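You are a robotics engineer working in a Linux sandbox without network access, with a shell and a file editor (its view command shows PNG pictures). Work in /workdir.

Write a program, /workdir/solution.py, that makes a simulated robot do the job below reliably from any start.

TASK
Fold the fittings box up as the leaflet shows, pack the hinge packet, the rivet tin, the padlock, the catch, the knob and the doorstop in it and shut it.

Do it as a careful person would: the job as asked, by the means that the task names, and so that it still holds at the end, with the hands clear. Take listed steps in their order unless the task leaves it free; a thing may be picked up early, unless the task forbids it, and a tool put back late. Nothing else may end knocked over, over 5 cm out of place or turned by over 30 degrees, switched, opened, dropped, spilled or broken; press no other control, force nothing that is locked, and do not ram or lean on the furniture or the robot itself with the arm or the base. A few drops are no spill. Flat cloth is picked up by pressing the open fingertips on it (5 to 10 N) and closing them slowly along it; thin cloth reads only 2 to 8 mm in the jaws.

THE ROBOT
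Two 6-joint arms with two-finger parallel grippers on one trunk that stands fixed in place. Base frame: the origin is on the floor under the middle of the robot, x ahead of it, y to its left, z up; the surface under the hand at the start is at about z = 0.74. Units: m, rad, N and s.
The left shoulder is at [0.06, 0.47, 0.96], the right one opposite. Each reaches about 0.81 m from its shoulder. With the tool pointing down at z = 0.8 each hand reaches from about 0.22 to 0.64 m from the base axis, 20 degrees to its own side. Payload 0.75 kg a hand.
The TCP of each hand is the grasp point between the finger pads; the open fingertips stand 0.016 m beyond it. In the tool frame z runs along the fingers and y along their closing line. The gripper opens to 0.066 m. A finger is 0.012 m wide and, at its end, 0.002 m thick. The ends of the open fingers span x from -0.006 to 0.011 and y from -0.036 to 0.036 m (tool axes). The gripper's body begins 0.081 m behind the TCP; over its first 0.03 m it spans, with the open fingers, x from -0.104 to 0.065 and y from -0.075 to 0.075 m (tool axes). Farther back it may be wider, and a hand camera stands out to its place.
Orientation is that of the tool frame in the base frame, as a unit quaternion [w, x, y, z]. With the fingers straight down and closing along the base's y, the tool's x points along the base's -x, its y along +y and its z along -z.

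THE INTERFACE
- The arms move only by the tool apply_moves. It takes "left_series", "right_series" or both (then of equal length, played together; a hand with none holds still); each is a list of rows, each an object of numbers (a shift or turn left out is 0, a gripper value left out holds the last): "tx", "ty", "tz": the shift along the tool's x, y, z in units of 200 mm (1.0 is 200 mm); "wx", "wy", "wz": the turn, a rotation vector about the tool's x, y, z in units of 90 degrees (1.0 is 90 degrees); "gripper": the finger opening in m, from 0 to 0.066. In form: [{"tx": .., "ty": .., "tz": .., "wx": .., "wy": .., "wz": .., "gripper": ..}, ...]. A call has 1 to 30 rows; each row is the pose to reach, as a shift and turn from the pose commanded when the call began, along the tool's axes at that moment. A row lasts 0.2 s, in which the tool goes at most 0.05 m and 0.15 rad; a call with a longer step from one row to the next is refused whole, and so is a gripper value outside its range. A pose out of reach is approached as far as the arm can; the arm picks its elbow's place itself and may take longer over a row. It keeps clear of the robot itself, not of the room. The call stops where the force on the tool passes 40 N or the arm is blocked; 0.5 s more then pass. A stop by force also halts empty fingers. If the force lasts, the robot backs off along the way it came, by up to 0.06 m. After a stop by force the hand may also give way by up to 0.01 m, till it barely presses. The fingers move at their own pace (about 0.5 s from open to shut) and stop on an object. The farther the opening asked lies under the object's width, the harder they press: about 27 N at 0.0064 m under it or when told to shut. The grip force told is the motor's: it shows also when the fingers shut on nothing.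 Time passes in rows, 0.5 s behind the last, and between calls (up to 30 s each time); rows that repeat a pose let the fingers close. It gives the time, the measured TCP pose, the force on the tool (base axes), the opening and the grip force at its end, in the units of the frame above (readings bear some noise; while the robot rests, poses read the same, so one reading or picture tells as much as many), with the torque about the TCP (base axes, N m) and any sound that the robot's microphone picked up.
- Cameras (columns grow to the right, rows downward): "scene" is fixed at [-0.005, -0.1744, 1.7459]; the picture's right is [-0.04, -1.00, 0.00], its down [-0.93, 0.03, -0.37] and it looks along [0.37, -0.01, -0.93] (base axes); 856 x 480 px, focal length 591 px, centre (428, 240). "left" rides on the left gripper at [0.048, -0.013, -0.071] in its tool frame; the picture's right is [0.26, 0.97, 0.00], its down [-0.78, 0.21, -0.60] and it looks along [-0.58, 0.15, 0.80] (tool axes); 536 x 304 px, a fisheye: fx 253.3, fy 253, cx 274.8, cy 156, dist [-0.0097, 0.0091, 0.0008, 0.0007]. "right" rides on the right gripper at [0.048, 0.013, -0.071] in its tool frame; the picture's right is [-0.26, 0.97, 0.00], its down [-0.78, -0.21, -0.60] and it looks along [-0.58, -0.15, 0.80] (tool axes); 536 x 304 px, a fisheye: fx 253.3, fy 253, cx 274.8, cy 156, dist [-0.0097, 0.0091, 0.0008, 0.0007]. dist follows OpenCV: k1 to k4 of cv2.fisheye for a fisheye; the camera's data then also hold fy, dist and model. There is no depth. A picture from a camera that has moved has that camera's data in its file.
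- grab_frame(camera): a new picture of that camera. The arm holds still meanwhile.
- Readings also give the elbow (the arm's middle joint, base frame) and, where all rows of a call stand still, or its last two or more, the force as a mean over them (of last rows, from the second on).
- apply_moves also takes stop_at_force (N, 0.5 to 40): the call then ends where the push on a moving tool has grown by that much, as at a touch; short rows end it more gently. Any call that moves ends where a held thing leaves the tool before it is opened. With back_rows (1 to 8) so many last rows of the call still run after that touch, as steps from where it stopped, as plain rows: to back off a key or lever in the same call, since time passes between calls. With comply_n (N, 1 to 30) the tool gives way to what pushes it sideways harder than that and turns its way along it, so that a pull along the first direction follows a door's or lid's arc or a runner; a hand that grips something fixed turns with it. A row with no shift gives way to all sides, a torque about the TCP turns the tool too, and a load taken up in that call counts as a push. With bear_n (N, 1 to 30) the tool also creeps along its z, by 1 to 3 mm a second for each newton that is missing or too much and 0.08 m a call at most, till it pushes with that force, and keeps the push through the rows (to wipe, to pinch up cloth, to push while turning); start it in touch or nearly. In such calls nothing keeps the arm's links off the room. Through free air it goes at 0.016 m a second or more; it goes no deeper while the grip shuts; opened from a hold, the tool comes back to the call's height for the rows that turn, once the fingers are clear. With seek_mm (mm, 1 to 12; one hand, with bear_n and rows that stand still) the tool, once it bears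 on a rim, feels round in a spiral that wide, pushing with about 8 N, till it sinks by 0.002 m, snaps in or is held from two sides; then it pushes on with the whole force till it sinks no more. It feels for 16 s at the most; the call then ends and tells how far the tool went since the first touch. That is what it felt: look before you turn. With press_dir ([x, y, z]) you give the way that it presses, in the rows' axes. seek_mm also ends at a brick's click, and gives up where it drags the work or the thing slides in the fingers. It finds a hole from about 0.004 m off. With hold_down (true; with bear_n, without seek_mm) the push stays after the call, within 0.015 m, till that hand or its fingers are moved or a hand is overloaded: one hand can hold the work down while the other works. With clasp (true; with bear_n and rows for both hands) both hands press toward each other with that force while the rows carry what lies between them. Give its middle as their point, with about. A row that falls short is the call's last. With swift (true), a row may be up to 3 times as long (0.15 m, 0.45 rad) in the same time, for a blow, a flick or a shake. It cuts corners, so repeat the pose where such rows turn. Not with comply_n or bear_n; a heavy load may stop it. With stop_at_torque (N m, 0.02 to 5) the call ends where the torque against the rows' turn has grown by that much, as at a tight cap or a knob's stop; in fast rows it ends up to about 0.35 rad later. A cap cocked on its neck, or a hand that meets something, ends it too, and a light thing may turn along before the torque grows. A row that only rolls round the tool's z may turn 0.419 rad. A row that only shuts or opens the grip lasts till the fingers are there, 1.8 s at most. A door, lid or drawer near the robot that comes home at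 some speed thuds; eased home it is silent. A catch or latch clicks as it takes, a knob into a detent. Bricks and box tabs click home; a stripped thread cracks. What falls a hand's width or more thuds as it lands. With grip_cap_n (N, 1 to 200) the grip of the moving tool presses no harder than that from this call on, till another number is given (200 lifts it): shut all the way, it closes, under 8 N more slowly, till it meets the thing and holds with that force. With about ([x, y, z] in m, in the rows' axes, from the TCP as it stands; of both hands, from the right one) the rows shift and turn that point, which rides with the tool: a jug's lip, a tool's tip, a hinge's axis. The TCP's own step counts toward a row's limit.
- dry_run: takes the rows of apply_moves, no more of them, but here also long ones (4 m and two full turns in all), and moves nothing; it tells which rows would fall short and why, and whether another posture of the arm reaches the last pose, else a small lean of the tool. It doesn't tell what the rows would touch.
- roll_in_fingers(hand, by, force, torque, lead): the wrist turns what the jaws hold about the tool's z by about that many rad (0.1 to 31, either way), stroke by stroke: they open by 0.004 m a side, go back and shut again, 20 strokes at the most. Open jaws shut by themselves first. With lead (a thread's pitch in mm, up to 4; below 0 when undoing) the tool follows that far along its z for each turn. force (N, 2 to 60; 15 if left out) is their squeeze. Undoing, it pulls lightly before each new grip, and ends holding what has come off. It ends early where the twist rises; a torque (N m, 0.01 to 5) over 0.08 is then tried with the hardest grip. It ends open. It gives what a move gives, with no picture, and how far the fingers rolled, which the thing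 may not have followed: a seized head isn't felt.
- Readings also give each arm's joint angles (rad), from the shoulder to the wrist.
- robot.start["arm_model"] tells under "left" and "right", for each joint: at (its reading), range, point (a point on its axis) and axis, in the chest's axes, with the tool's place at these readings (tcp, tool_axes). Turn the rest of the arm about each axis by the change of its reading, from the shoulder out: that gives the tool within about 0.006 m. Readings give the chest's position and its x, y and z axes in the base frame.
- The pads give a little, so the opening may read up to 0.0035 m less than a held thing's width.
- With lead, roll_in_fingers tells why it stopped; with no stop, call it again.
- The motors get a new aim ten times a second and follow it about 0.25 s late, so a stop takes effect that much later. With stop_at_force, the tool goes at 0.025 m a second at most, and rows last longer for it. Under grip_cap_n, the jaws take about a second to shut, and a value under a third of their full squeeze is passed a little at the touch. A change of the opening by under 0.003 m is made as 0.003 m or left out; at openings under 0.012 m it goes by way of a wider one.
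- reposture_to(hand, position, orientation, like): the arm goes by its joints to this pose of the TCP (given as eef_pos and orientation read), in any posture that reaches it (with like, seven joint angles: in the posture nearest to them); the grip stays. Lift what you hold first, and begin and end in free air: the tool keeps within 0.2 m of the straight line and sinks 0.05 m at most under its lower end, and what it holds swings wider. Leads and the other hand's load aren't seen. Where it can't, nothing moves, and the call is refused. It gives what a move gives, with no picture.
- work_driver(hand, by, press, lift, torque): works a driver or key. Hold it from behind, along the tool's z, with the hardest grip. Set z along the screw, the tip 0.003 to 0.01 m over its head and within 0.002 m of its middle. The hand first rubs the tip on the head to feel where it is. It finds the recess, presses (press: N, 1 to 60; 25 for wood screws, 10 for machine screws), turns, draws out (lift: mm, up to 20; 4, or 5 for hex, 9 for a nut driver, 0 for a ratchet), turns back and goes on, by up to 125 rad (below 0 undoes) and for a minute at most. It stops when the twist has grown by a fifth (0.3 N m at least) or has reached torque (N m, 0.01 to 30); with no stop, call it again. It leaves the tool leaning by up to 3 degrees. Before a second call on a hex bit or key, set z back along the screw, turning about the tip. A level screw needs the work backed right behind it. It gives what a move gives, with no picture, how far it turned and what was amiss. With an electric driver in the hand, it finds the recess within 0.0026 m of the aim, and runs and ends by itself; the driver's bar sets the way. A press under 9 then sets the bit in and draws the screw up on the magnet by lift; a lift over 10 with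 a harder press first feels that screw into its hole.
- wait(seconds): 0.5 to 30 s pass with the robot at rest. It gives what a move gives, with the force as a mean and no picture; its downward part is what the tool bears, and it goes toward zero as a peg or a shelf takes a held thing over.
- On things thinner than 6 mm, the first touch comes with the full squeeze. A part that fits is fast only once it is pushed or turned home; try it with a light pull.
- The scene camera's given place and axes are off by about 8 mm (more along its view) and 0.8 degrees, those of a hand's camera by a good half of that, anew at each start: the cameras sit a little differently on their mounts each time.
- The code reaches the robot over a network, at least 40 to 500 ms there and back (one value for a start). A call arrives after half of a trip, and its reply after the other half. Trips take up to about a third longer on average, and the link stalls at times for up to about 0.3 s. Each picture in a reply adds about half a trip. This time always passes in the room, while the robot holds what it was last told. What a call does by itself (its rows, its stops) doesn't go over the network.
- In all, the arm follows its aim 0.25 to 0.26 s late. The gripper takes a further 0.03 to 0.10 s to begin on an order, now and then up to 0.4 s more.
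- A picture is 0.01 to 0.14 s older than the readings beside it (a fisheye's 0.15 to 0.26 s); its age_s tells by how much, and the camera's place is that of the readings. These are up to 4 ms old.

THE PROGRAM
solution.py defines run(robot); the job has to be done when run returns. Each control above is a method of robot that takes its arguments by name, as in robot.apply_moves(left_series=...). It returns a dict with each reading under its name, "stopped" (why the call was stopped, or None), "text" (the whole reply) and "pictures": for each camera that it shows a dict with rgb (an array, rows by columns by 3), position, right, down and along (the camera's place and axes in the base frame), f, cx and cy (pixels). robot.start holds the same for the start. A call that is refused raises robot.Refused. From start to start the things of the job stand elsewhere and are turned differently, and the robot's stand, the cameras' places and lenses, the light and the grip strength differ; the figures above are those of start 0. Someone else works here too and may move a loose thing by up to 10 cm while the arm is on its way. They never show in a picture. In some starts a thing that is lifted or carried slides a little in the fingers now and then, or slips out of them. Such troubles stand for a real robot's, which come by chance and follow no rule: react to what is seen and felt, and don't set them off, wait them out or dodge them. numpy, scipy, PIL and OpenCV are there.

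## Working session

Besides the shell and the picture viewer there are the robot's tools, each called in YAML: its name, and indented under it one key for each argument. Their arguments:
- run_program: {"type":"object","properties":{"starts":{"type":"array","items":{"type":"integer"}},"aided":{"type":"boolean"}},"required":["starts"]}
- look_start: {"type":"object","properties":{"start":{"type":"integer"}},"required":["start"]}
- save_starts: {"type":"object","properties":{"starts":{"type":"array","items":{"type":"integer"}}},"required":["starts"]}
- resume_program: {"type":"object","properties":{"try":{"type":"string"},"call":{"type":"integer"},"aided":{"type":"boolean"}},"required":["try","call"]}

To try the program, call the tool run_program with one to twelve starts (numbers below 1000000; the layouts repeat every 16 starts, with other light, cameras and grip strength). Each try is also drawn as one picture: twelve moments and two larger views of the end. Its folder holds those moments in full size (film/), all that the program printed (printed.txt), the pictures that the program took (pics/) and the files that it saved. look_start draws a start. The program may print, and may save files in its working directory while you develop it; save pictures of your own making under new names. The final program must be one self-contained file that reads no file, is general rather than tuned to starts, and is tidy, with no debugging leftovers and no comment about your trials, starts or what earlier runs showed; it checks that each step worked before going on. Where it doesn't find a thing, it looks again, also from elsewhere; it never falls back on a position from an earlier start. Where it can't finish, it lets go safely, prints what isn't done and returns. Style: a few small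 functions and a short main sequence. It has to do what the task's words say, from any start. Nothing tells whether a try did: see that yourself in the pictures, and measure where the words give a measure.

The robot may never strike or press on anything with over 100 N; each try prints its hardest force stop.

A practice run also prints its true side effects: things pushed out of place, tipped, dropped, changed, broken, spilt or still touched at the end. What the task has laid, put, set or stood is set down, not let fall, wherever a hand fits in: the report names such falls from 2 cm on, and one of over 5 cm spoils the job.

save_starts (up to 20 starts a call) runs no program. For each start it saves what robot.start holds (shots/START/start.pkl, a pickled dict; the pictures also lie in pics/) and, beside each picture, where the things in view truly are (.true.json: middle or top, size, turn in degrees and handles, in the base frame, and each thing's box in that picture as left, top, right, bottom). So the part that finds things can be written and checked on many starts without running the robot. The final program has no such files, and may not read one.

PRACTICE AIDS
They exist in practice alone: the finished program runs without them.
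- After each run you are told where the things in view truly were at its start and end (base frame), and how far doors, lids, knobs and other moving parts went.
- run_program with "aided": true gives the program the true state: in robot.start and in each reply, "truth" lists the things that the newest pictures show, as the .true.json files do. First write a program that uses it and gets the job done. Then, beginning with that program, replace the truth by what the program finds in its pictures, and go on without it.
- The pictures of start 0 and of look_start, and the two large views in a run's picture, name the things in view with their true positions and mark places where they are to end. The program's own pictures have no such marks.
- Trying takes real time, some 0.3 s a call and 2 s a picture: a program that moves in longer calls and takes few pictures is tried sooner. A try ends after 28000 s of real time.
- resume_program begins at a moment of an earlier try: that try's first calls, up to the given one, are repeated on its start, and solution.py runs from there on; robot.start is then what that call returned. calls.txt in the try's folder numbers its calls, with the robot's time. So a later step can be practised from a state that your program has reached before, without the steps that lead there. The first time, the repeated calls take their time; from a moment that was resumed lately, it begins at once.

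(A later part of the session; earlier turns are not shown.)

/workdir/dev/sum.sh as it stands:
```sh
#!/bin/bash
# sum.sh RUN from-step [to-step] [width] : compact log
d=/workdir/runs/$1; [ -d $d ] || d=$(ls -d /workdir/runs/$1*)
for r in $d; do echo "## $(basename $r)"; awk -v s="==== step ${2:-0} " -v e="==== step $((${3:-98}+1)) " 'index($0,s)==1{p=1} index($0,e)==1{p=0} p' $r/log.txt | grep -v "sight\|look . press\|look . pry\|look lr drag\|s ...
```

run_program:
  starts: [36,37,39,41,42,43,44,45,46,47]
  aided: true

```text
start 36: the program ran to its end; ended at 1253 s after 671 calls; force stops 0; side effects: order box roll is still touched; order box right back ear is still touched; order box right side is still touched; picture: runs/082_start36/film.png
truly, at the start (base frame, m): fittings box middle [0.459, -0.005, 0.741], turned -172.0 degrees; hinge packet middle [0.383, -0.355, 0.75], turned -170.0 degrees; fittings box inside top [0.459, -0.007, 0.743], turned -172.0 degrees; rivet tin middle [0.288, -0.333, 0.75], turned 8.0 degrees; padlock middle [0.543, -0.38, 0.748], turned 105.0 degrees; catch middle [0.533, 0.265, 0.748], turned 125.0 degrees; knob middle [0.652, 0.172, 0.752], turned 58.0 degrees; doorstop middle [0.304, 0.2, 0.751], turned 117.0 degrees; fittings box right lid wing middle [0.377, -0.217, 0.741], turned to 0.0 degrees (shut 90.0, open 0.0); fittings box right front ear middle [0.323, 0.076, 0.741], turned to -0.0 degrees (shut 90.0, open 0.0); fittings box right back ear middle [0.352, -0.121, 0.741], turned to 0.0 degrees (shut 90.0, open 0.0); fittings box wall top middle [0.44, 0.122, 0.741], turned to -0.0 degrees (shut 90.0, open 0.0); fittings box inner wall middle [0.436, 0.15, 0.741], turned to -0.0 degrees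 (shut 90.0, open 0.0); fittings box front wall middle [0.444, 0.094, 0.741], turned to -0.0 degrees (shut 90.0, open 0.0); fittings box lid middle [0.487, -0.197, 0.741], turned to 0.0 degrees (shut 90.0, open 0.0); fittings box right side middle [0.338, -0.023, 0.741], turned to 0.0 degrees (shut 90.0, open 0.0)
truly, at the end (base frame, m): fittings box middle [0.382, 0.004, 0.742], turned 178.0 degrees; hinge packet middle [0.457, -0.423, 0.75], turned 180.0 degrees; fittings box inside top [0.382, 0.002, 0.743], turned 178.0 degrees; rivet tin middle [0.303, -0.398, 0.75], turned 8.0 degrees; padlock middle [0.543, -0.38, 0.748], turned 105.0 degrees; catch middle [0.531, 0.341, 0.748], turned 136.0 degrees; knob middle [0.652, 0.172, 0.752], turned 58.0 degrees; doorstop middle [0.291, 0.341, 0.751], turned 118.0 degrees; fittings box wall top middle [0.385, 0.075, 0.793], turned to 86.7 degrees (shut 90.0, open 0.0); fittings box right back ear middle [0.298, -0.039, 0.768], turned to 147.4 degrees (shut 90.0, open 0.0); fittings box right side middle [0.285, 0.008, 0.768], turned to 89.0 degrees (shut 90.0, open 0.0); fittings box front wall middle [0.385, 0.079, 0.767], turned to 89.4 degrees (shut 90.0, open 0.0); fittings box inner wall middle [0.384, 0.071, 0.768], turned to 92.5 degrees (shut 90.0, open 0.0); fittings box back wall middle [0.378, -0.096, 0.742], turned to -0.6 degrees (shut 90.0, open 0.0); fittings box left side middle [0.479, 0.001, 0.768], turned to 89.0 degrees (shut 90.0, open 0.0); fittings box left back ear middle [0.475, -0.099, 0.768], turned to -0.6 degrees (shut 90.0, open 0.0)
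truly, parts that move: fittings box right lid wing turns from 90 (shut) to 0 (open) degrees: 0 at the start, 0 to 172 on the way, 98.1 at the end; fittings box right front ear turns from 90 (shut) to 0 (open) degrees: -0 at the start, -36.2 to 135.8 on the way, 89.6 at the end; fittings box right back ear turns from 90 (shut) to 0 (open) degrees: 0 at the start, -36.2 to 147.5 on the way, 147.4 at the end; fittings box wall top turns from 90 (shut) to 0 (open) degrees: -0 at the start, -0.1 to 96.4 on the way, 86.7 at the end; fittings box inner wall turns from 90 (shut) to 0 (open) degrees: -0 at the start, -1.6 to 109.2 on the way, 92.5 at the end; fittings box front wall turns from 90 (shut) to 0 (open) degrees: -0 at the start, -0.1 to 89.9 on the way, 89.4 at the end; fittings box lid turns from 90 (shut) to 0 (open) degrees: 0 at the start, -0.3 to 0.1 on the way, 0 at the end; fittings box right side turns from 90 (shut) to 0 (open) degrees: 0 at the start, 0 to 148.8 on the way, 89 at the end
Trouble: a pose was out of reach
Trouble: a pose was out of reach
Trouble: a pose was out of reach
Trouble: a pose was out of reach
stopped in step 7

start 37: the program ran to its end; ended at 1184 s after 677 calls; force stops 1, the hardest at 40 N; side effects: order box is still touched; picture: runs/082_start37/film.png
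truly, at the start (base frame, m): fittings box middle [0.464, -0.002, 0.741], turned -176.0 degrees; hinge packet middle [0.381, -0.353, 0.75], turned -104.0 degrees; fittings box inside top [0.465, -0.004, 0.743], turned -176.0 degrees; rivet tin middle [0.305, -0.367, 0.75], turned -108.0 degrees; padlock middle [0.607, -0.329, 0.748], turned 4.0 degrees; catch middle [0.686, 0.251, 0.748], turned 113.0 degrees; knob middle [0.532, 0.275, 0.752], turned -39.0 degrees; doorstop middle [0.324, 0.209, 0.751], turned 148.0 degrees; water tube middle [0.363, 0.735, 0.783], turned -90.0 degrees; electrode cap middle [0.351, 0.645, 0.752], turned -90.0 degrees; fittings box right lid wing middle [0.367, -0.207, 0.741], turned to 0.0 degrees (shut 90.0, open 0.0); fittings box right back ear middle [0.35, -0.11, 0.741], turned to 0.0 degrees (shut 90.0, open 0.0); fittings box lid middle [0.478, -0.196, 0.741], turned to 0.0 degrees (shut 90.0, open 0.0); fittings box back wall middle [0.471, -0.102, 0.741], turned to -0.0 degrees (shut 90.0, open 0.0); flat hinge middle [0.331, 0.935, 0.759], turned -90.0 degrees; fittings box lid flap middle [0.484, -0.286, 0.741], turned to 0.0 degrees (shut 90.0, open 0.0)
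truly, at the end (base frame, m): fittings box middle [0.375, 0.02, 0.741], turned 176.0 degrees; hinge packet middle [0.492, -0.387, 0.75], turned -90.0 degrees; fittings box inside top [0.375, 0.018, 0.743], turned 176.0 degrees; rivet tin middle [0.305, -0.367, 0.75], turned -108.0 degrees; padlock middle [0.607, -0.329, 0.748], turned 4.0 degrees; catch middle [0.686, 0.251, 0.748], turned 113.0 degrees; knob middle [0.575, 0.311, 0.752], turned -40.0 degrees; doorstop middle [0.284, 0.223, 0.751], turned 154.0 degrees; fittings box lid middle [0.364, -0.16, 0.788], turned to 30.2 degrees (shut 90.0, open 0.0); fittings box back wall middle [0.369, -0.079, 0.744], turned to 6.4 degrees (shut 90.0, open 0.0); fittings box right back ear middle [0.302, -0.047, 0.768], turned to 89.0 degrees (shut 90.0, open 0.0); fittings box left back ear middle [0.439, -0.055, 0.768], turned to 89.1 degrees (shut 90.0, open 0.0); fittings box lid flap middle [0.361, -0.212, 0.851], turned to 60.5 degrees (shut 90.0, open 0.0); fittings box inner wall middle [0.379, 0.087, 0.768], turned to 94.4 degrees (shut 90.0, open 0.0); fittings box left lid wing middle [0.454, -0.157, 0.806], turned to 96.9 degrees (shut 90.0, open 0.0); fittings box right side middle [0.278, 0.026, 0.767], turned to 88.9 degrees (shut 90.0, open 0.0)
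truly, parts that move: fittings box right lid wing turns from 90 (shut) to 0 (open) degrees: 0 at the start, 0 to 172 on the way, 96.6 at the end; fittings box right back ear turns from 90 (shut) to 0 (open) degrees: 0 at the start, -27.8 to 150.3 on the way, 89 at the end; fittings box lid turns from 90 (shut) to 0 (open) degrees: 0 at the start, -0.3 to 72.9 on the way, 30.2 at the end; fittings box back wall turns from 90 (shut) to 0 (open) degrees: -0 at the start, -1 to 7.1 on the way, 6.4 at the end; fittings box lid flap turns from 90 (shut) to 0 (open) degrees: 0 at the start, 0 to 108.9 on the way, 60.5 at the end; fittings box inner wall turns from 90 (shut) to 0 (open) degrees: -0 at the start, -1 to 109.1 on the way, 94.4 at the end; fittings box wall top turns from 90 (shut) to 0 (open) degrees: -0 at the start, -1.4 to 97.2 on the way, 84.8 at the end; fittings box right front ear turns from 90 (shut) to 0 (open) degrees: -0 at the start, -27.8 to 136.7 on the way, 89.6 at the end
Trouble: a pose was out of reach
Trouble: the box is not where it was expected
Trouble: a pose was out of reach
Trouble: stopped in row 4 (right hand): the force on the tool passed its limit at 40 N (the readings are from after the stop); the commanded pose is now the measured one
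stopped in step 7

start 39: the program ran to its end; ended at 1227 s after 695 calls; force stops 0; side effects: order box roll is still touched; order box right back ear is still touched; order box right side is still touched; picture: runs/082_start39/film.png
truly, at the start (base frame, m): fittings box middle [0.444, -0.03, 0.741], turned -170.0 degrees; hinge packet middle [0.317, -0.533, 0.75], turned 30.0 degrees; fittings box inside top [0.444, -0.032, 0.743], turned -170.0 degrees; rivet tin middle [0.405, -0.42, 0.75], turned 115.0 degrees; padlock middle [0.559, -0.48, 0.748], turned 150.0 degrees; catch middle [0.297, 0.136, 0.748], turned 71.0 degrees; knob middle [0.309, 0.202, 0.752], turned 157.0 degrees; doorstop middle [0.381, 0.213, 0.751], turned -133.0 degrees; fittings box lid flap middle [0.493, -0.31, 0.741], turned to 0.0 degrees (shut 90.0, open 0.0); fittings box lid middle [0.478, -0.221, 0.741], turned to 0.0 degrees (shut 90.0, open 0.0); fittings box right front ear middle [0.306, 0.047, 0.741], turned to -0.0 degrees (shut 90.0, open 0.0); fittings box right lid wing middle [0.368, -0.244, 0.741], turned to 0.0 degrees (shut 90.0, open 0.0); fittings box front wall middle [0.426, 0.068, 0.741], turned to -0.0 degrees (shut 90.0, open 0.0); fittings box wall top middle [0.421, 0.097, 0.741], turned to -0.0 degrees (shut 90.0, open 0.0); fittings box inner wall middle [0.416, 0.125, 0.741], turned to -0.0 degrees (shut 90.0, open 0.0); fittings box right side middle [0.323, -0.051, 0.741], turned to 0.0 degrees (shut 90.0, open 0.0)
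truly, at the end (base frame, m): fittings box middle [0.384, 0.01, 0.742], turned 179.0 degrees; hinge packet middle [0.317, -0.533, 0.75], turned 30.0 degrees; fittings box inside top [0.384, 0.008, 0.743], turned 179.0 degrees; rivet tin middle [0.405, -0.42, 0.75], turned 115.0 degrees; padlock middle [0.559, -0.48, 0.748], turned 150.0 degrees; catch middle [0.307, 0.393, 0.748], turned 46.0 degrees; knob middle [0.29, 0.332, 0.752], turned 157.0 degrees; doorstop middle [0.518, 0.34, 0.751], turned -132.0 degrees; fittings box wall top middle [0.385, 0.081, 0.792], turned to 90.3 degrees (shut 90.0, open 0.0); fittings box right back ear middle [0.303, -0.037, 0.768], turned to 144.2 degrees (shut 90.0, open 0.0); fittings box right side middle [0.287, 0.011, 0.767], turned to 89.2 degrees (shut 90.0, open 0.0); fittings box front wall middle [0.385, 0.084, 0.767], turned to 89.4 degrees (shut 90.0, open 0.0); fittings box inner wall middle [0.385, 0.077, 0.767], turned to 88.9 degrees (shut 90.0, open 0.0); fittings box back wall middle [0.382, -0.09, 0.742], turned to -0.5 degrees (shut 90.0, open 0.0); fittings box left side middle [0.481, 0.008, 0.768], turned to 89.2 degrees (shut 90.0, open 0.0); fittings box right lid wing middle [0.291, -0.187, 0.761], turned to 97.3 degrees (shut 90.0, open 0.0)
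truly, parts that move: fittings box lid flap turns from 90 (shut) to 0 (open) degrees: 0 at the start, 0 to 107.6 on the way, 59.4 at the end; fittings box lid turns from 90 (shut) to 0 (open) degrees: 0 at the start, -0.2 to 0.3 on the way, -0 at the end; fittings box right front ear turns from 90 (shut) to 0 (open) degrees: -0 at the start, -35.1 to 140 on the way, 89.6 at the end; fittings box right lid wing turns from 90 (shut) to 0 (open) degrees: 0 at the start, 0 to 172 on the way, 97.3 at the end; fittings box front wall turns from 90 (shut) to 0 (open) degrees: -0 at the start, -0.1 to 90.9 on the way, 89.4 at the end; fittings box wall top turns from 90 (shut) to 0 (open) degrees: -0 at the start, -1.3 to 94.8 on the way, 90.3 at the end; fittings box inner wall turns from 90 (shut) to 0 (open) degrees: -0 at the start, -0.9 to 106.6 on the way, 88.9 at the end; fittings box right side turns from 90 (shut) to 0 (open) degrees: 0 at the start, 0 to 148.5 on the way, 89.2 at the end
Trouble: a pose was out of reach
Trouble: a pose was out of reach
Trouble: a pose was out of reach
Trouble: a pose was out of reach
stopped in step 7

start 41: the program ran to its end; ended at 1382 s after 672 calls; force stops 0; side effects: order box roll is still touched; order box right back ear is still touched; order box right side is still touched; picture: runs/082_start41/film.png
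truly, at the start (base frame, m): fittings box middle [0.443, -0.047, 0.741], turned -176.0 degrees; hinge packet middle [0.328, -0.502, 0.75], turned -64.0 degrees; fittings box inside top [0.443, -0.049, 0.743], turned -176.0 degrees; rivet tin middle [0.313, -0.386, 0.75], turned 135.0 degrees; padlock middle [0.49, -0.45, 0.748], turned -85.0 degrees; catch middle [0.425, 0.192, 0.748], turned 7.0 degrees; knob middle [0.314, 0.233, 0.752], turned -50.0 degrees; doorstop middle [0.648, 0.127, 0.751], turned 109.0 degrees; fittings box right lid wing middle [0.344, -0.251, 0.741], turned to 0.0 degrees (shut 90.0, open 0.0); fittings box right back ear middle [0.327, -0.154, 0.741], turned to 0.0 degrees (shut 90.0, open 0.0); fittings box lid middle [0.455, -0.241, 0.741], turned to 0.0 degrees (shut 90.0, open 0.0); fittings box back wall middle [0.449, -0.146, 0.741], turned to -0.0 degrees (shut 90.0, open 0.0); fittings box lid flap middle [0.461, -0.33, 0.741], turned to 0.0 degrees (shut 90.0, open 0.0); fittings box right front ear middle [0.314, 0.045, 0.741], turned to -0.0 degrees (shut 90.0, open 0.0); fittings box right side middle [0.321, -0.055, 0.741], turned to 0.0 degrees (shut 90.0, open 0.0); fittings box wall top middle [0.434, 0.082, 0.741], turned to -0.0 degrees (shut 90.0, open 0.0)
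truly, at the end (base frame, m): fittings box middle [0.39, 0.002, 0.742], turned 178.0 degrees; hinge packet middle [0.328, -0.502, 0.75], turned -64.0 degrees; fittings box inside top [0.39, 0.0, 0.743], turned 178.0 degrees; rivet tin middle [0.313, -0.386, 0.75], turned 135.0 degrees; padlock middle [0.49, -0.45, 0.748], turned -85.0 degrees; catch middle [0.532, 0.35, 0.748], turned 1.0 degrees; knob middle [0.289, 0.34, 0.752], turned -49.0 degrees; doorstop middle [0.648, 0.127, 0.751], turned 109.0 degrees; fittings box wall top middle [0.393, 0.073, 0.793], turned to 86.9 degrees (shut 90.0, open 0.0); fittings box right back ear middle [0.309, -0.043, 0.768], turned to 142.3 degrees (shut 90.0, open 0.0); fittings box right side middle [0.293, 0.005, 0.767], turned to 89.0 degrees (shut 90.0, open 0.0); fittings box front wall middle [0.393, 0.076, 0.767], turned to 89.4 degrees (shut 90.0, open 0.0); fittings box inner wall middle [0.393, 0.069, 0.768], turned to 92.3 degrees (shut 90.0, open 0.0); fittings box back wall middle [0.387, -0.098, 0.742], turned to -0.3 degrees (shut 90.0, open 0.0); fittings box left side middle [0.487, -0.002, 0.767], turned to 89.0 degrees (shut 90.0, open 0.0); fittings box right lid wing middle [0.294, -0.192, 0.761], turned to 99.5 degrees (shut 90.0, open 0.0)
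truly, parts that move: fittings box right lid wing turns from 90 (shut) to 0 (open) degrees: 0 at the start, 0 to 172 on the way, 99.5 at the end; fittings box right back ear turns from 90 (shut) to 0 (open) degrees: 0 at the start, -28.9 to 146.9 on the way, 142.3 at the end; fittings box lid turns from 90 (shut) to 0 (open) degrees: 0 at the start, -0.5 to 0.2 on the way, 0 at the end; fittings box back wall turns from 90 (shut) to 0 (open) degrees: -0 at the start, -1.6 to 1.2 on the way, -0.3 at the end; fittings box lid flap turns from 90 (shut) to 0 (open) degrees: 0 at the start, 0 to 112.9 on the way, 63.6 at the end; fittings box right front ear turns from 90 (shut) to 0 (open) degrees: -0 at the start, -29 to 139.4 on the way, 89.6 at the end; fittings box right side turns from 90 (shut) to 0 (open) degrees: 0 at the start, 0 to 147.1 on the way, 89 at the end; fittings box wall top turns from 90 (shut) to 0 (open) degrees: -0 at the start, -0.5 to 97.5 on the way, 86.9 at the end
Trouble: a pose was out of reach
Trouble: a pose was out of reach
Trouble: a pose was out of reach
Trouble: a pose was out of reach
stopped in step 7

start 42: the program ran to its end; ended at 1247 s after 700 calls; force stops 0; side effects: order box roll is still touched; order box right back ear is still touched; order box right side is still touched; picture: runs/082_start42/film.png
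truly, at the start (base frame, m): fittings box middle [0.48, 0.035, 0.741], turned 170.0 degrees; hinge packet middle [0.412, -0.391, 0.75], turned 131.0 degrees; fittings box inside top [0.48, 0.033, 0.743], turned 170.0 degrees; rivet tin middle [0.414, -0.305, 0.75], turned 167.0 degrees; padlock middle [0.507, -0.371, 0.748], turned -151.0 degrees; catch middle [0.482, 0.292, 0.748], turned -152.0 degrees; knob middle [0.271, 0.013, 0.752], turned 76.0 degrees; doorstop middle [0.276, 0.212, 0.751], turned 116.0 degrees; fittings box right side middle [0.36, 0.056, 0.741], turned to 0.0 degrees (shut 90.0, open 0.0); fittings box right front ear middle [0.377, 0.155, 0.741], turned to -0.0 degrees (shut 90.0, open 0.0); fittings box lid flap middle [0.43, -0.245, 0.741], turned to 0.0 degrees (shut 90.0, open 0.0); fittings box right back ear middle [0.342, -0.042, 0.741], turned to 0.0 degrees (shut 90.0, open 0.0); fittings box lid middle [0.446, -0.157, 0.741], turned to 0.0 degrees (shut 90.0, open 0.0); fittings box right lid wing middle [0.336, -0.14, 0.741], turned to 0.0 degrees (shut 90.0, open 0.0); fittings box front wall middle [0.497, 0.133, 0.741], turned to -0.0 degrees (shut 90.0, open 0.0); fittings box wall top middle [0.502, 0.161, 0.741], turned to -0.0 degrees (shut 90.0, open 0.0)
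truly, at the end (base frame, m): fittings box middle [0.384, 0.008, 0.741], turned 178.0 degrees; hinge packet middle [0.412, -0.391, 0.75], turned 131.0 degrees; fittings box inside top [0.384, 0.006, 0.743], turned 178.0 degrees; rivet tin middle [0.336, -0.372, 0.75], turned 172.0 degrees; padlock middle [0.507, -0.371, 0.748], turned -151.0 degrees; catch middle [0.517, 0.363, 0.748], turned -135.0 degrees; knob middle [0.289, 0.34, 0.752], turned 77.0 degrees; doorstop middle [0.348, 0.348, 0.751], turned 146.0 degrees; fittings box wall top middle [0.386, 0.079, 0.793], turned to 81.9 degrees (shut 90.0, open 0.0); fittings box right back ear middle [0.302, -0.037, 0.767], turned to 145.2 degrees (shut 90.0, open 0.0); fittings box right side middle [0.287, 0.011, 0.767], turned to 88.8 degrees (shut 90.0, open 0.0); fittings box inner wall middle [0.386, 0.075, 0.768], turned to 97.3 degrees (shut 90.0, open 0.0); fittings box front wall middle [0.387, 0.082, 0.767], turned to 89.5 degrees (shut 90.0, open 0.0); fittings box back wall middle [0.381, -0.092, 0.741], turned to -0.0 degrees (shut 90.0, open 0.0); fittings box left side middle [0.481, 0.005, 0.767], turned to 88.8 degrees (shut 90.0, open 0.0); fittings box right lid wing middle [0.289, -0.186, 0.761], turned to 97.1 degrees (shut 90.0, open 0.0)
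truly, parts that move: fittings box right side turns from 90 (shut) to 0 (open) degrees: 0 at the start, 0 to 147.6 on the way, 88.8 at the end; fittings box right front ear turns from 90 (shut) to 0 (open) degrees: -0 at the start, -31.2 to 136.2 on the way, 89.6 at the end; fittings box lid flap turns from 90 (shut) to 0 (open) degrees: 0 at the start, 0 to 112.6 on the way, 62.9 at the end; fittings box right back ear turns from 90 (shut) to 0 (open) degrees: 0 at the start, -31.1 to 147.2 on the way, 145.2 at the end; fittings box lid turns from 90 (shut) to 0 (open) degrees: 0 at the start, -0.1 to 0.1 on the way, 0 at the end; fittings box right lid wing turns from 90 (shut) to 0 (open) degrees: 0 at the start, 0 to 172 on the way, 97.1 at the end; fittings box front wall turns from 90 (shut) to 0 (open) degrees: -0 at the start, -0.1 to 90.6 on the way, 89.5 at the end; fittings box wall top turns from 90 (shut) to 0 (open) degrees: -0 at the start, -0.2 to 89.9 on the way, 81.9 at the end
Trouble: a pose was out of reach
Trouble: a pose was out of reach
Trouble: a pose was out of reach
Trouble: a pose was out of reach
stopped in step 7

start 43: the program ran to its end; ended at 1565 s after 761 calls; force stops 0; side effects: none; picture: runs/082_start43/film.png
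truly, at the start (base frame, m): fittings box middle [0.389, -0.011, 0.741], turned 161.0 degrees; hinge packet middle [0.503, -0.385, 0.75], turned -13.0 degrees; fittings box inside top [0.389, -0.013, 0.743], turned 161.0 degrees; rivet tin middle [0.529, -0.194, 0.75], turned -176.0 degrees; padlock middle [0.6, -0.273, 0.748], turned 173.0 degrees; catch middle [0.41, 0.324, 0.748], turned -66.0 degrees; knob middle [0.413, 0.231, 0.752], turned -27.0 degrees; doorstop middle [0.582, 0.169, 0.751], turned 58.0 degrees; fittings box right front ear middle [0.307, 0.123, 0.741], turned to -0.0 degrees (shut 90.0, open 0.0); fittings box wall top middle [0.432, 0.11, 0.741], turned to -0.0 degrees (shut 90.0, open 0.0); fittings box front wall middle [0.422, 0.083, 0.741], turned to -0.0 degrees (shut 90.0, open 0.0); fittings box inner wall middle [0.441, 0.137, 0.741], turned to -0.0 degrees (shut 90.0, open 0.0); fittings box right side middle [0.274, 0.029, 0.741], turned to -0.0 degrees (shut 90.0, open 0.0); fittings box right back ear middle [0.241, -0.065, 0.741], turned to 0.0 degrees (shut 90.0, open 0.0); fittings box right lid wing middle [0.219, -0.161, 0.741], turned to 0.0 degrees (shut 90.0, open 0.0); fittings box back wall middle [0.356, -0.106, 0.741], turned to -0.0 degrees (shut 90.0, open 0.0)
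truly, at the end (base frame, m): fittings box middle [0.379, 0.03, 0.741], turned -180.0 degrees; fittings box inside top [0.379, 0.029, 0.743], turned -180.0 degrees; electrode cap middle [0.351, 0.695, 0.752], turned -90.0 degrees; water tube middle [0.363, 0.785, 0.783], turned -90.0 degrees; blue hose tail middle [0.363, 0.475, 0.773], turned -90.0 degrees; red hose tail middle [0.439, 0.475, 0.773], turned -90.0 degrees; die spring middle [0.326, -0.832, 0.762], turned -90.0 degrees; die spring middle [0.406, -0.832, 0.762], turned -90.0 degrees; leaflet middle [0.69, 0.63, 0.873], turned -90.0 degrees; tabbed flap middle [0.201, 0.985, 0.764], turned -90.0 degrees
truly, parts that move: fittings box right front ear turns from 90 (shut) to 0 (open) degrees: -0 at the start, -42.1 to 138.2 on the way, 89.6 at the end; fittings box wall top turns from 90 (shut) to 0 (open) degrees: -0 at the start, -1.3 to 97.1 on the way, 94.8 at the end; fittings box front wall turns from 90 (shut) to 0 (open) degrees: -0 at the start, -0.1 to 90.7 on the way, 89.5 at the end; fittings box inner wall turns from 90 (shut) to 0 (open) degrees: -0 at the start, -0.9 to 109.3 on the way, 84.4 at the end; fittings box right side turns from 90 (shut) to 0 (open) degrees: -0 at the start, -0 to 150.2 on the way, 91.2 at the end; fittings box right back ear turns from 90 (shut) to 0 (open) degrees: 0 at the start, -42 to 154.2 on the way, 89.5 at the end; fittings box right lid wing turns from 90 (shut) to 0 (open) degrees: 0 at the start, 0 to 172 on the way, 98.9 at the end; fittings box back wall turns from 90 (shut) to 0 (open) degrees: -0 at the start, -1.2 to 90.5 on the way, 87.7 at the end
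Trouble: a pose was out of reach
Trouble: stopped in row 3 (right hand): the held thing left the tool; the commanded pose is now the measured one
done

start 44: the program ran to its end; ended at 1334 s after 700 calls; force stops 1, the hardest at 40 N; side effects: order box is still touched; picture: runs/082_start44/film.png
truly, at the start (base frame, m): fittings box middle [0.399, 0.006, 0.741], turned 169.0 degrees; hinge packet middle [0.448, -0.398, 0.75], turned -76.0 degrees; fittings box inside top [0.399, 0.005, 0.743], turned 169.0 degrees; rivet tin middle [0.715, -0.375, 0.75], turned -101.0 degrees; padlock middle [0.585, -0.269, 0.748], turned 14.0 degrees; catch middle [0.366, 0.314, 0.748], turned 40.0 degrees; knob middle [0.444, 0.296, 0.752], turned -21.0 degrees; doorstop middle [0.301, 0.262, 0.751], turned 74.0 degrees; fittings box lid middle [0.363, -0.184, 0.741], turned to -0.0 degrees (shut 90.0, open 0.0); fittings box lid flap middle [0.347, -0.273, 0.741], turned to 0.0 degrees (shut 90.0, open 0.0); fittings box right front ear middle [0.298, 0.127, 0.741], turned to -0.0 degrees (shut 90.0, open 0.0); fittings box left lid wing middle [0.472, -0.208, 0.741], turned to 0.0 degrees (shut 90.0, open 0.0); fittings box right lid wing middle [0.253, -0.167, 0.741], turned to 0.0 degrees (shut 90.0, open 0.0); fittings box back wall middle [0.381, -0.092, 0.741], turned to -0.0 degrees (shut 90.0, open 0.0); fittings box front wall middle [0.418, 0.105, 0.741], turned to -0.0 degrees (shut 90.0, open 0.0); fittings box wall top middle [0.423, 0.133, 0.741], turned to -0.0 degrees (shut 90.0, open 0.0)
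truly, at the end (base frame, m): fittings box middle [0.37, 0.011, 0.741], turned 175.0 degrees; hinge packet middle [0.448, -0.398, 0.75], turned -76.0 degrees; fittings box inside top [0.369, 0.009, 0.743], turned 175.0 degrees; rivet tin middle [0.715, -0.375, 0.75], turned -101.0 degrees; padlock middle [0.585, -0.269, 0.748], turned 14.0 degrees; catch middle [0.316, 0.364, 0.748], turned 46.0 degrees; knob middle [0.485, 0.344, 0.752], turned -21.0 degrees; fittings box lid middle [0.353, -0.167, 0.792], turned to 31.0 degrees (shut 90.0, open 0.0); fittings box back wall middle [0.36, -0.088, 0.745], turned to 7.9 degrees (shut 90.0, open 0.0); fittings box left back ear middle [0.431, -0.068, 0.768], turned to 86.1 degrees (shut 90.0, open 0.0); fittings box right back ear middle [0.295, -0.054, 0.768], turned to 87.9 degrees (shut 90.0, open 0.0); fittings box inner wall middle [0.376, 0.078, 0.768], turned to 97.7 degrees (shut 90.0, open 0.0); fittings box lid flap middle [0.348, -0.215, 0.856], turned to 65.0 degrees (shut 90.0, open 0.0); fittings box left side middle [0.466, 0.002, 0.767], turned to 88.8 degrees (shut 90.0, open 0.0); fittings box right side middle [0.273, 0.02, 0.767], turned to 88.8 degrees (shut 90.0, open 0.0); fittings box front wall middle [0.377, 0.085, 0.767], turned to 89.5 degrees (shut 90.0, open 0.0)
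truly, parts that move: fittings box lid turns from 90 (shut) to 0 (open) degrees: -0 at the start, -0.2 to 72.8 on the way, 31 at the end; fittings box lid flap turns from 90 (shut) to 0 (open) degrees: 0 at the start, 0 to 114.9 on the way, 65 at the end; fittings box right front ear turns from 90 (shut) to 0 (open) degrees: -0 at the start, -30.4 to 139 on the way, 89.6 at the end; fittings box left lid wing turns from 90 (shut) to 0 (open) degrees: 0 at the start, 0 to 172 on the way, 98.2 at the end; fittings box right lid wing turns from 90 (shut) to 0 (open) degrees: 0 at the start, 0 to 172 on the way, 97.7 at the end; fittings box back wall turns from 90 (shut) to 0 (open) degrees: -0 at the start, -0.9 to 8.8 on the way, 7.9 at the end; fittings box front wall turns from 90 (shut) to 0 (open) degrees: -0 at the start, -0.1 to 90.6 on the way, 89.5 at the end; fittings box wall top turns from 90 (shut) to 0 (open) degrees: -0 at the start, -0 to 88.7 on the way, 81.4 at the end
Trouble: a pose was out of reach
Trouble: the box is not where it was expected
Trouble: a pose was out of reach
Trouble: stopped in row 5 (right hand): the force on the tool passed its limit at 40 N (the readings are from after the stop); the commanded pose is now the measured one
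stopped in step 7

start 45: the program ran to its end; ended at 1337 s after 766 calls; force stops 0; side effects: none; picture: runs/082_start45/film.png
truly, at the start (base frame, m): fittings box middle [0.465, 0.047, 0.741], turned 154.0 degrees; hinge packet middle [0.313, -0.274, 0.75], turned 65.0 degrees; rivet tin middle [0.401, -0.31, 0.75], turned -42.0 degrees; padlock middle [0.566, -0.293, 0.748], turned 99.0 degrees; catch middle [0.581, 0.265, 0.748], turned 164.0 degrees; knob middle [0.407, 0.276, 0.752], turned -38.0 degrees; doorstop middle [0.377, 0.337, 0.751], turned -168.0 degrees; fittings box right side middle [0.354, 0.1, 0.741], turned to 0.0 degrees (shut 90.0, open 0.0); fittings box right front ear middle [0.398, 0.19, 0.741], turned to -0.0 degrees (shut 90.0, open 0.0); fittings box lid middle [0.38, -0.128, 0.741], turned to 0.0 degrees (shut 90.0, open 0.0); fittings box right lid wing middle [0.278, -0.082, 0.741], turned to 0.0 degrees (shut 90.0, open 0.0); fittings box right back ear middle [0.312, 0.011, 0.741], turned to 0.0 degrees (shut 90.0, open 0.0); fittings box lid flap middle [0.341, -0.209, 0.741], turned to 0.0 degrees (shut 90.0, open 0.0); fittings box back wall middle [0.421, -0.043, 0.741], turned to -0.0 degrees (shut 90.0, open 0.0); fittings box front wall middle [0.508, 0.137, 0.741], turned to -0.0 degrees (shut 90.0, open 0.0); fittings box left lid wing middle [0.479, -0.179, 0.741], turned to 0.0 degrees (shut 90.0, open 0.0)
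truly, at the end (base frame, m): fittings box middle [0.389, 0.001, 0.741], turned 177.0 degrees; fittings box inside top [0.389, -0.001, 0.743], turned 177.0 degrees; electrode cap middle [0.351, 0.645, 0.752], turned -90.0 degrees; water tube middle [0.363, 0.735, 0.783], turned -90.0 degrees; blue hose tail middle [0.363, 0.425, 0.773], turned -90.0 degrees; red hose tail middle [0.439, 0.425, 0.773], turned -90.0 degrees; die spring middle [0.326, -0.882, 0.762], turned -90.0 degrees; die spring middle [0.406, -0.882, 0.762], turned -90.0 degrees; flat hinge middle [0.331, 0.935, 0.759], turned -90.0 degrees; leaflet middle [0.69, 0.58, 0.873], turned -90.0 degrees; tabbed flap middle [0.201, 0.935, 0.764], turned -90.0 degrees
truly, parts that move: fittings box right side turns from 90 (shut) to 0 (open) degrees: 0 at the start, 0 to 149.8 on the way, 89.7 at the end; fittings box right front ear turns from 90 (shut) to 0 (open) degrees: -0 at the start, -40.2 to 138 on the way, 89.6 at the end; fittings box lid turns from 90 (shut) to 0 (open) degrees: 0 at the start, -0.3 to 94.3 on the way, 94.3 at the end; fittings box right lid wing turns from 90 (shut) to 0 (open) degrees: 0 at the start, 0 to 172 on the way, 96 at the end; fittings box right back ear turns from 90 (shut) to 0 (open) degrees: 0 at the start, -40.2 to 146.5 on the way, 89.5 at the end; fittings box lid flap turns from 90 (shut) to 0 (open) degrees: 0 at the start, 0 to 115.5 on the way, 85.4 at the end; fittings box back wall turns from 90 (shut) to 0 (open) degrees: -0 at the start, -0.9 to 90.5 on the way, 87.7 at the end; fittings box front wall turns from 90 (shut) to 0 (open) degrees: -0 at the start, -0.1 to 90.8 on the way, 89.4 at the end
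Trouble: a pose was out of reach
done

start 46: the program ran to its end; ended at 1224 s after 662 calls; force stops 0; side effects: order box roll is still touched; order box inner is still touched; order box right back ear is still touched; order box right side is still touched; picture: runs/082_start46/film.png
truly, at the start (base frame, m): fittings box middle [0.394, 0.196, 0.741], turned 177.0 degrees; hinge packet middle [0.345, -0.236, 0.75], turned 68.0 degrees; fittings box inside top [0.394, 0.194, 0.743], turned 177.0 degrees; rivet tin middle [0.484, -0.199, 0.75], turned 120.0 degrees; padlock middle [0.597, -0.212, 0.748], turned 25.0 degrees; catch middle [0.484, 0.434, 0.748], turned 68.0 degrees; knob middle [0.593, 0.377, 0.752], turned 85.0 degrees; doorstop middle [0.396, 0.446, 0.751], turned -69.0 degrees; fittings box inner wall middle [0.404, 0.352, 0.741], turned to -0.0 degrees (shut 90.0, open 0.0); fittings box wall top middle [0.402, 0.324, 0.741], turned to -0.0 degrees (shut 90.0, open 0.0); fittings box front wall middle [0.401, 0.295, 0.741], turned to -0.0 degrees (shut 90.0, open 0.0); fittings box lid flap middle [0.377, -0.088, 0.741], turned to 0.0 degrees (shut 90.0, open 0.0); fittings box lid middle [0.383, 0.002, 0.741], turned to 0.0 degrees (shut 90.0, open 0.0); fittings box right lid wing middle [0.271, 0.005, 0.741], turned to 0.0 degrees (shut 90.0, open 0.0); fittings box right front ear middle [0.279, 0.303, 0.741], turned to -0.0 degrees (shut 90.0, open 0.0); red hose tail middle [0.389, 0.525, 0.773], turned -90.0 degrees
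truly, at the end (base frame, m): fittings box middle [0.389, 0.004, 0.741], turned 178.0 degrees; hinge packet middle [0.579, -0.29, 0.75], turned 89.0 degrees; fittings box inside top [0.389, 0.002, 0.743], turned 178.0 degrees; rivet tin middle [0.532, -0.304, 0.75], turned 120.0 degrees; padlock middle [0.597, -0.212, 0.748], turned 25.0 degrees; catch middle [0.484, 0.434, 0.748], turned 68.0 degrees; knob middle [0.593, 0.377, 0.752], turned 85.0 degrees; doorstop middle [0.396, 0.446, 0.751], turned -69.0 degrees; fittings box wall top middle [0.392, 0.074, 0.793], turned to 89.7 degrees (shut 90.0, open 0.0); fittings box right back ear middle [0.308, -0.041, 0.767], turned to 143.4 degrees (shut 90.0, open 0.0); fittings box right side middle [0.292, 0.007, 0.767], turned to 89.2 degrees (shut 90.0, open 0.0); fittings box inner wall middle [0.392, 0.071, 0.767], turned to 89.5 degrees (shut 90.0, open 0.0); fittings box front wall middle [0.392, 0.078, 0.767], turned to 89.5 degrees (shut 90.0, open 0.0); fittings box back wall middle [0.386, -0.096, 0.742], turned to 0.0 degrees (shut 90.0, open 0.0); fittings box left side middle [0.486, 0.0, 0.767], turned to 89.2 degrees (shut 90.0, open 0.0); fittings box lid middle [0.382, -0.191, 0.742], turned to -0.0 degrees (shut 90.0, open 0.0)
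truly, parts that move: fittings box inner wall turns from 90 (shut) to 0 (open) degrees: -0 at the start, -0 to 106.8 on the way, 89.5 at the end; fittings box wall top turns from 90 (shut) to 0 (open) degrees: -0 at the start, -0.3 to 97.8 on the way, 89.7 at the end; fittings box front wall turns from 90 (shut) to 0 (open) degrees: -0 at the start, -0.1 to 90.8 on the way, 89.5 at the end; fittings box lid flap turns from 90 (shut) to 0 (open) degrees: 0 at the start, 0 to 108.7 on the way, 60.6 at the end; fittings box lid turns from 90 (shut) to 0 (open) degrees: 0 at the start, -0.2 to 0.2 on the way, -0 at the end; fittings box right lid wing turns from 90 (shut) to 0 (open) degrees: 0 at the start, 0 to 172 on the way, 97.6 at the end; fittings box right front ear turns from 90 (shut) to 0 (open) degrees: -0 at the start, -32.8 to 136.8 on the way, 89.6 at the end; fittings box left lid wing turns from 90 (shut) to 0 (open) degrees: 0 at the start, 0 to 172 on the way, 97.6 at the end
Trouble: a pose was out of reach
Trouble: a pose was out of reach
Trouble: a pose was out of reach
Trouble: a pose was out of reach
stopped in step 7

start 47: the program ran to its end; ended at 1373 s after 612 calls; force stops 0; side effects: order box roll is still touched; order box right back ear is still touched; order box right side is still touched; picture: runs/082_start47/film.png
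truly, at the start (base frame, m): fittings box middle [0.391, 0.016, 0.741], turned 178.0 degrees; hinge packet middle [0.687, -0.311, 0.75], turned -86.0 degrees; fittings box inside top [0.391, 0.014, 0.743], turned 178.0 degrees; rivet tin middle [0.525, -0.289, 0.75], turned -31.0 degrees; padlock middle [0.457, -0.334, 0.748], turned 78.0 degrees; catch middle [0.437, 0.267, 0.748], turned 96.0 degrees; knob middle [0.385, 0.297, 0.752], turned -76.0 degrees; doorstop middle [0.666, 0.284, 0.751], turned -121.0 degrees; fittings box front wall middle [0.395, 0.115, 0.741], turned to -0.0 degrees (shut 90.0, open 0.0); fittings box wall top middle [0.396, 0.144, 0.741], turned to -0.0 degrees (shut 90.0, open 0.0); fittings box right front ear middle [0.273, 0.12, 0.741], turned to -0.0 degrees (shut 90.0, open 0.0); fittings box inner wall middle [0.397, 0.172, 0.741], turned to -0.0 degrees (shut 90.0, open 0.0); fittings box right side middle [0.269, 0.02, 0.741], turned to 0.0 degrees (shut 90.0, open 0.0); fittings box right lid wing middle [0.272, -0.177, 0.741], turned to 0.0 degrees (shut 90.0, open 0.0); fittings box lid middle [0.383, -0.179, 0.741], turned to 0.0 degrees (shut 90.0, open 0.0); fittings box right back ear middle [0.265, -0.079, 0.741], turned to 0.0 degrees (shut 90.0, open 0.0)
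truly, at the end (base frame, m): fittings box middle [0.39, 0.004, 0.742], turned 178.0 degrees; hinge packet middle [0.687, -0.311, 0.75], turned -86.0 degrees; fittings box inside top [0.39, 0.002, 0.743], turned 178.0 degrees; rivet tin middle [0.525, -0.289, 0.75], turned -31.0 degrees; padlock middle [0.539, -0.366, 0.748], turned 93.0 degrees; knob middle [0.341, 0.343, 0.752], turned -72.0 degrees; doorstop middle [0.666, 0.284, 0.751], turned -121.0 degrees; fittings box wall top middle [0.392, 0.075, 0.793], turned to 83.0 degrees (shut 90.0, open 0.0); fittings box right back ear middle [0.307, -0.041, 0.767], turned to 146.0 degrees (shut 90.0, open 0.0); fittings box right side middle [0.293, 0.007, 0.767], turned to 88.8 degrees (shut 90.0, open 0.0); fittings box inner wall middle [0.392, 0.071, 0.768], turned to 96.2 degrees (shut 90.0, open 0.0); fittings box front wall middle [0.392, 0.078, 0.767], turned to 89.5 degrees (shut 90.0, open 0.0); fittings box right front ear middle [0.325, 0.077, 0.768], turned to 89.6 degrees (shut 90.0, open 0.0); fittings box back wall middle [0.387, -0.096, 0.742], turned to -0.1 degrees (shut 90.0, open 0.0); fittings box left side middle [0.487, 0.0, 0.767], turned to 88.9 degrees (shut 90.0, open 0.0); fittings box right lid wing middle [0.295, -0.191, 0.761], turned to 99.4 degrees (shut 90.0, open 0.0)
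truly, parts that move: fittings box front wall turns from 90 (shut) to 0 (open) degrees: -0 at the start, -0 to 90.8 on the way, 89.5 at the end; fittings box wall top turns from 90 (shut) to 0 (open) degrees: -0 at the start, -0.2 to 90.2 on the way, 83 at the end; fittings box right front ear turns from 90 (shut) to 0 (open) degrees: -0 at the start, -25.6 to 137.2 on the way, 89.6 at the end; fittings box inner wall turns from 90 (shut) to 0 (open) degrees: -0 at the start, -0 to 109 on the way, 96.2 at the end; fittings box right side turns from 90 (shut) to 0 (open) degrees: 0 at the start, 0 to 145.4 on the way, 88.8 at the end; fittings box right lid wing turns from 90 (shut) to 0 (open) degrees: 0 at the start, 0 to 172 on the way, 99.4 at the end; fittings box lid turns from 90 (shut) to 0 (open) degrees: 0 at the start, -0.5 to 0.1 on the way, 0 at the end; fittings box right back ear turns from 90 (shut) to 0 (open) degrees: 0 at the start, -25.5 to 146.5 on the way, 146 at the end
Trouble: a pose was out of reach
Trouble: a pose was out of reach
Trouble: a pose was out of reach
Trouble: a pose was out of reach
stopped in step 7
```

```bash
cd /workdir; dev/sum.sh 082_start36 7 7 250 | head -30; dev/sum.sh 082_start37 7 7 250;  grep -h "out of reach" runs/082_start*/log.txt | grep '!!' | cut -c1-250 | sort | uniq | head -20
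```

```text
## 082_start36
==== step 7 call 471 t852 cpu42 20:51 the back ears and the back wall
519 t931 look r fold_ear 0.42 [390 6 0] [3.1 1.5 0.3] nbe=-18/-16
 !! 521 right hand out of reach, approached as far as the arm can: row 23 (row 23: joint 6 at its end (1 is at the shoulder); short by 0.006 m and 0.14 rad)
521 t939 FAILED a pose was out of reach ['fold_back:1766', 'fold_ear:1484', 'move:841', 'play:826'] l[ 5 65 59]e[0 0 0]w40F[ 0 0 16] r[-69 -25 24]e[0 0 0]w12F[-1 -9 3]
531 t960 look S review 0.56 [371 24 -4] [6.2 2.4 0.2] nbe=73/80
540 t984 look S inspect 0.45 [370 26 -4] [4.8 4. 0.5] nbe=80/80
567 t1036 look r fold_ear 0.45 [387 6 -2] [4.7 2. 0.2] nbe=80/80
 !! 569 right hand out of reach, approached as far as the arm can: row 11 (row 11: joint 6 at its end (1 is at the shoulder); short by 0.002 m and 0.087 rad)
569 t1041 FAILED a pose was out of reach ['fold_back:1766', 'fold_ear:1484', 'move:841', 'play:826'] l[ 3 68 58]e[0 0 0]w40F[ 1 -1 21] r[-69 -24 24]e[0 0 0]w12F[ 1 -4 5]
579 t1062 look S review 0.58 [359 26 -5] [5.4 5.8 0. ] nbe=73/85
588 t1085 look S inspect 0.46 [359 24 -5] [4.8 4.4 0.2] nbe=85/85
618 t1140 look r fold_ear 0.45 [386 6 -2] [ 4.7 1.4 -0.1] nbe=85/85
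 !! 620 right hand out of reach, approached as far as the arm can: row 17 (row 17: joint 6 at its end (1 is at the shoulder); short by 0.002 m and 0.07 rad)
620 t1146 FAILED a pose was out of reach ['fold_back:1766', 'fold_ear:1484', 'move:841', 'play:826'] l[ 3 69 59]e[0 0 0]w40F[-1 3 20] r[-70 -27 25]e[0 0 0]w12F[ 0 -6 3]
630 t1168 look S review 0.58 [360 26 -6] [ 4.9 5.7 -0.5] nbe=73/86
639 t1191 look S inspect 0.45 [359 24 -5] [ 4.4 4.4 -0.4] nbe=85/86
669 t1246 look r fold_ear 0.44 [385 7 -2] [ 3.1 3.4 -0. ] nbe=86/86
 !! 671 right hand out of reach, approached as far as the arm can: row 17 (row 17: joint 6 at its end (1 is at the shoulder); short by 0.002 m and 0.087 rad)
671 t1253 FAILED a pose was out of reach ['fold_back:1766', 'fold_ear:1484', 'move:841', 'play:826'] l[ 4 68 58]e[0 0 0]w40F[ 1 -1 17] r[-70 -23 25]e[0 0 0]w12F[-1 -6 3]
## 082_start37
==== step 7 call 446 t732 cpu42 20:49 the back ears and the back wall
476 t779 look r fold_ear 0.35 [390 12 0] [-4.2 -7.7 -0.1] nbe=-13/-12
 !! 478 right hand out of reach, approached as far as the arm can: row 23 (row 23: joint 6 at its end (1 is at the shoulder); short by 0.002 m and 0.07 rad)
478 t786 FAILED a pose was out of reach ['fold_back:1766', 'fold_ear:1484', 'move:841', 'play:826'] l[-2 56 58]e[0 0 0]w40F[ 0 0 17] r[-77 -35 27]e[0 0 0]w11F[ -3 -10 2]
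488 t805 item doorstop [449 653 740 0] 0.26 [165. 430. 0. 0.]
488 t805 item padlock [ 586 -340 740 0] 0.19 [ -9. -10.2 0. -4. ]
488 t805 item rivet tin [ 302 -374 740 0] 0.47 [-3.5 -7.5 0. 0. ]
488 t805 look S review 0.49 [369 34 -7] [-0.5 -6.1 -1.9] nw=78/97
497 t828 look S inspect 0.35 [367 34 -6] [-1.9 -5.9 -1.3] nbe=79/80 nw=80/97
542 t899 look r fold_ear 0.39 [387 7 -2] [-2.7 -6.3 -1.4] nbe=79/79
545 t912 state bent [390 13 -2] P=60 nbe=150 l[-4 57 58]e[-2 0 0]w39F[ 0 0 19] r[-77 -30 28]e[3 1 4]w11F[5 0 4]
549 t916 look lr fold_ear 0.36 [388 6 -2] [-2. -7.4 -0.3] nbe=89/89 nw=79/97
554 t924 look r fold_ear 0.41 [389 7 -2] [-0.6 -5.4 0.2] fbe=-0/-1 nw=78/97
557 t937 state bent [390 13 -1] P=60 fbe=145 l[-3 57 58]e[-2 0 0]w39F[ 1 0 20] r[ 72 -41 20]e[-5 -8 -4]w11F[-10 -10 4]
561 t941 look lr fold_ear 0.37 [388 4 -2] [-1.5 -8. -1.1] fbe=86/85 nw=78/97
566 t945 look r fold_ear 0.32 [388 6 -2] [-2.2 -5.6 -1.1] fbe=84/85 nw=78/97
569 t956 state bent [391 13 -1] P=60 fbe=150 l[-3 57 58]e[-2 0 0]w39F[ 1 1 21] r[ 73 -34 20]e[-4 -2 -3]w11F[-13 -11 4]
573 t960 look lr fold_ear 0.38 [389 4 -1] [-1.6 -8.6 -0.4] fbe=90/90 nw=78/97
578 t966 look r lift_lid 0.37 [385 -2 -1] [ -5.5 -14.6 -0.4] P=68/60 nw=78/97
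582 t977 state lifted [395 8 1] L=47 P=54 nw=97 l[-4 64 57]e[ 0 2 -1]w40F[ 0 1 20] r[ -14 -167 192]e[ -3 -10 1]w2F[ -9 -12 0]
588 t981 look lr lift_lid 0.31 [389 -2 -1] [-4.1 -7.8 -1.3] B=24/-0 L=-2/16 nw=78/97
594 t998 state raised [393 5 0] L=69 P=61 nw=97 l[-3 69 56]e[ 0 4 -2]w40F[-1 4 22] r[-15 -87 159]e[-9 -7 -8]w40F[-8 -9 1]
599 t1006 look lr crease_back 0.19 [387 -8 0] [ -6.8 -11.6 -0.5] B=8/-0 L=-5/37 P=68/61 nw=77/97
599 t1006 FAILED the box is not where it was expected ['fold_back:1767', 'crease_back:1643', 'look:1002'] l[-4 71 56]e[ 0 5 -2]w40F[ 0 4 19] r[ -29 -269 121]e[-18 -4 -1]w40F[10 2 -7]
606 t1021 item doorstop [ 218 -188 740 0] 0.35 [ -66. -411.5 0. 0. ]
606 t1021 item padlock [ 587 -352 740 0] 0.20 [ -8. -22.2 0. -4. ]
606 t1021 item hinge packet [ 481 -432 740 0] 0.01 [-11. -45.5 0. -90. ]
606 t1021 item rivet tin [ 301 -382 740 0] 0.44 [ -4. -14.5 0. 0. ]
606 t1021 look S review 0.58 [392 -12 0] [ -0.1 -10. -0.3] B=24/7 L=2/29 P=72/61 nw=79/97
615 t1047 look S inspect 0.45 [390 -8 0] [-2.2 -6.1 -0.3] B=9/7 L=26/29 P=65/61 nw=79/97
644 t1108 look r fold_ear 0.31 [386 5 -1] [-2.4 -5.6 -0.5] nbe=89/89 nw=79/97
 !! 646 right hand out of reach, approached as far as the arm can: row 10 (row 10: joint 6 at its end (1 is at the shoulder); short by 0.008 m and 0.157 rad)
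646 t1112 FAILED a pose was out of reach ['fold_back:1766', 'fold_ear:1484', 'move:841', 'play:826'] l[-2 60 58]e[0 0 0]w40F[ 3 0 20] r[-76 -31 26]e[0 0 0]w12F[ -3 -13 2]
656 t1133 item doorstop [444 652 740 0] 0.26 [160.5 429. 0. 0. ]
656 t1133 item catch [684 236 740 154] 0.64 [ -2.5 -15.5 0. 41. ]
656 t1133 item padlock [ 598 -343 740 0] 0.19 [ 2.5 -13.2 0. -4. ]
656 t1133 item hinge packet [ 487 -403 740 90] 0.70 [ -5. -16. 0. 0.]
656 t1133 item rivet tin [ 298 -378 740 0] 0.44 [ -6.5 -10.5 0. 0. ]
656 t1133 look S review 0.60 [361 20 -4] [-1.5 -7.5 -0.2] nw=79/97
665 t1155 look S inspect 0.44 [360 22 -4] [-2. -6. -0.2] nbe=88/89 nw=82/97
677 t1184 FAILED stopped in row 4 (right hand): FORCE 40 N ['fold_back:1762', 'drag:1335', 'move:841', 'play:826'] l[ -3 -41 4]e[0 0 0]w49F[ 12 -15 -1] r[ 21 -228 3]e[0 0 0]w50F[6 0 0]
   !! 464 right hand out of reach, approached as far as the arm can: row 22 (row 22: joint 6 at its end (1 is at the shoulder); short by 0.005 m and 0.14 rad)
   !! 470 right hand out of reach, approached as far as the arm can: row 22 (row 22: joint 6 at its end (1 is at the shoulder); short by 0.001 m and 0.07 rad)
   !! 478 right hand out of reach, approached as far as the arm can: row 23 (row 23: joint 6 at its end (1 is at the shoulder); short by 0.002 m and 0.07 rad)
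   !! 496 right hand out of reach, approached as far as the arm can: row 23 (row 23: joint 6 at its end (1 is at the shoulder); short by 0.002 m and 0.052 rad)
   !! 502 right hand out of reach, approached as far as the arm can: row 21 (row 21: joint 6 at its end (1 is at the shoulder); short by 0.004 m and 0.087 rad)
   !! 505 right hand out of reach, approached as far as the arm can: row 22 (row 22: joint 6 at its end (1 is at the shoulder); short by 0.001 m and 0.052 rad)
   !! 513 right hand out of reach, approached as far as the arm can: row 11 (row 11: joint 6 at its end (1 is at the shoulder); short by 0.003 m and 0.105 rad)
   !! 521 right hand out of reach, approached as far as the arm can: row 23 (row 23: joint 6 at its end (1 is at the shoulder); short by 0.006 m and 0.14 rad)
   !! 529 right hand out of reach, approached as far as the arm can: row 23 (row 23: joint 6 at its end (1 is at the shoulder); short by 0.006 m and 0.122 rad)
   !! 533 right hand out of reach, approached as far as the arm can: row 18 (row 18: joint 6 at its end (1 is at the shoulder); short by 0.003 m and 0.105 rad)
   !! 542 right hand out of reach, approached as far as the arm can: row 23 (row 23: joint 6 at its end (1 is at the shoulder); short by 0.002 m and 0.07 rad)
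   !! 550 right hand out of reach, approached as far as the arm can: row 23 (row 23: joint 6 at its end (1 is at the shoulder); short by 0.006 m and 0.14 rad)
   !! 554 right hand out of reach, approached as far as the arm can: row 11 (row 11: joint 6 at its end (1 is at the shoulder); short by 0.005 m and 0.14 rad)
   !! 563 right hand out of reach, approached as far as the arm can: row 10 (row 10: joint 6 at its end (1 is at the shoulder); short by 0.004 m and 0.122 rad)
   !! 569 right hand out of reach, approached as far as the arm can: row 11 (row 11: joint 6 at its end (1 is at the shoulder); short by 0.002 m and 0.087 rad)
   !! 579 right hand out of reach, approached as far as the arm can: row 11 (row 11: joint 6 at its end (1 is at the shoulder); short by 0.003 m and 0.087 rad)
   !! 598 right hand out of reach, approached as far as the arm can: row 10 (row 10: joint 6 at its end (1 is at the shoulder); short by 0.005 m and 0.14 rad)
   !! 600 right hand out of reach, approached as far as the arm can: row 11 (row 11: joint 6 at its end (1 is at the shoulder); short by 0.003 m and 0.105 rad)
   !! 605 right hand out of reach, approached as far as the arm can: row 10 (row 10: joint 6 at its end (1 is at the shoulder); short by 0.005 m and 0.14 rad)
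   !! 612 right hand out of reach, approached as far as the arm can: row 17 (row 17: joint 6 at its end (1 is at the shoulder); short by 0.002 m and 0.105 rad)
```

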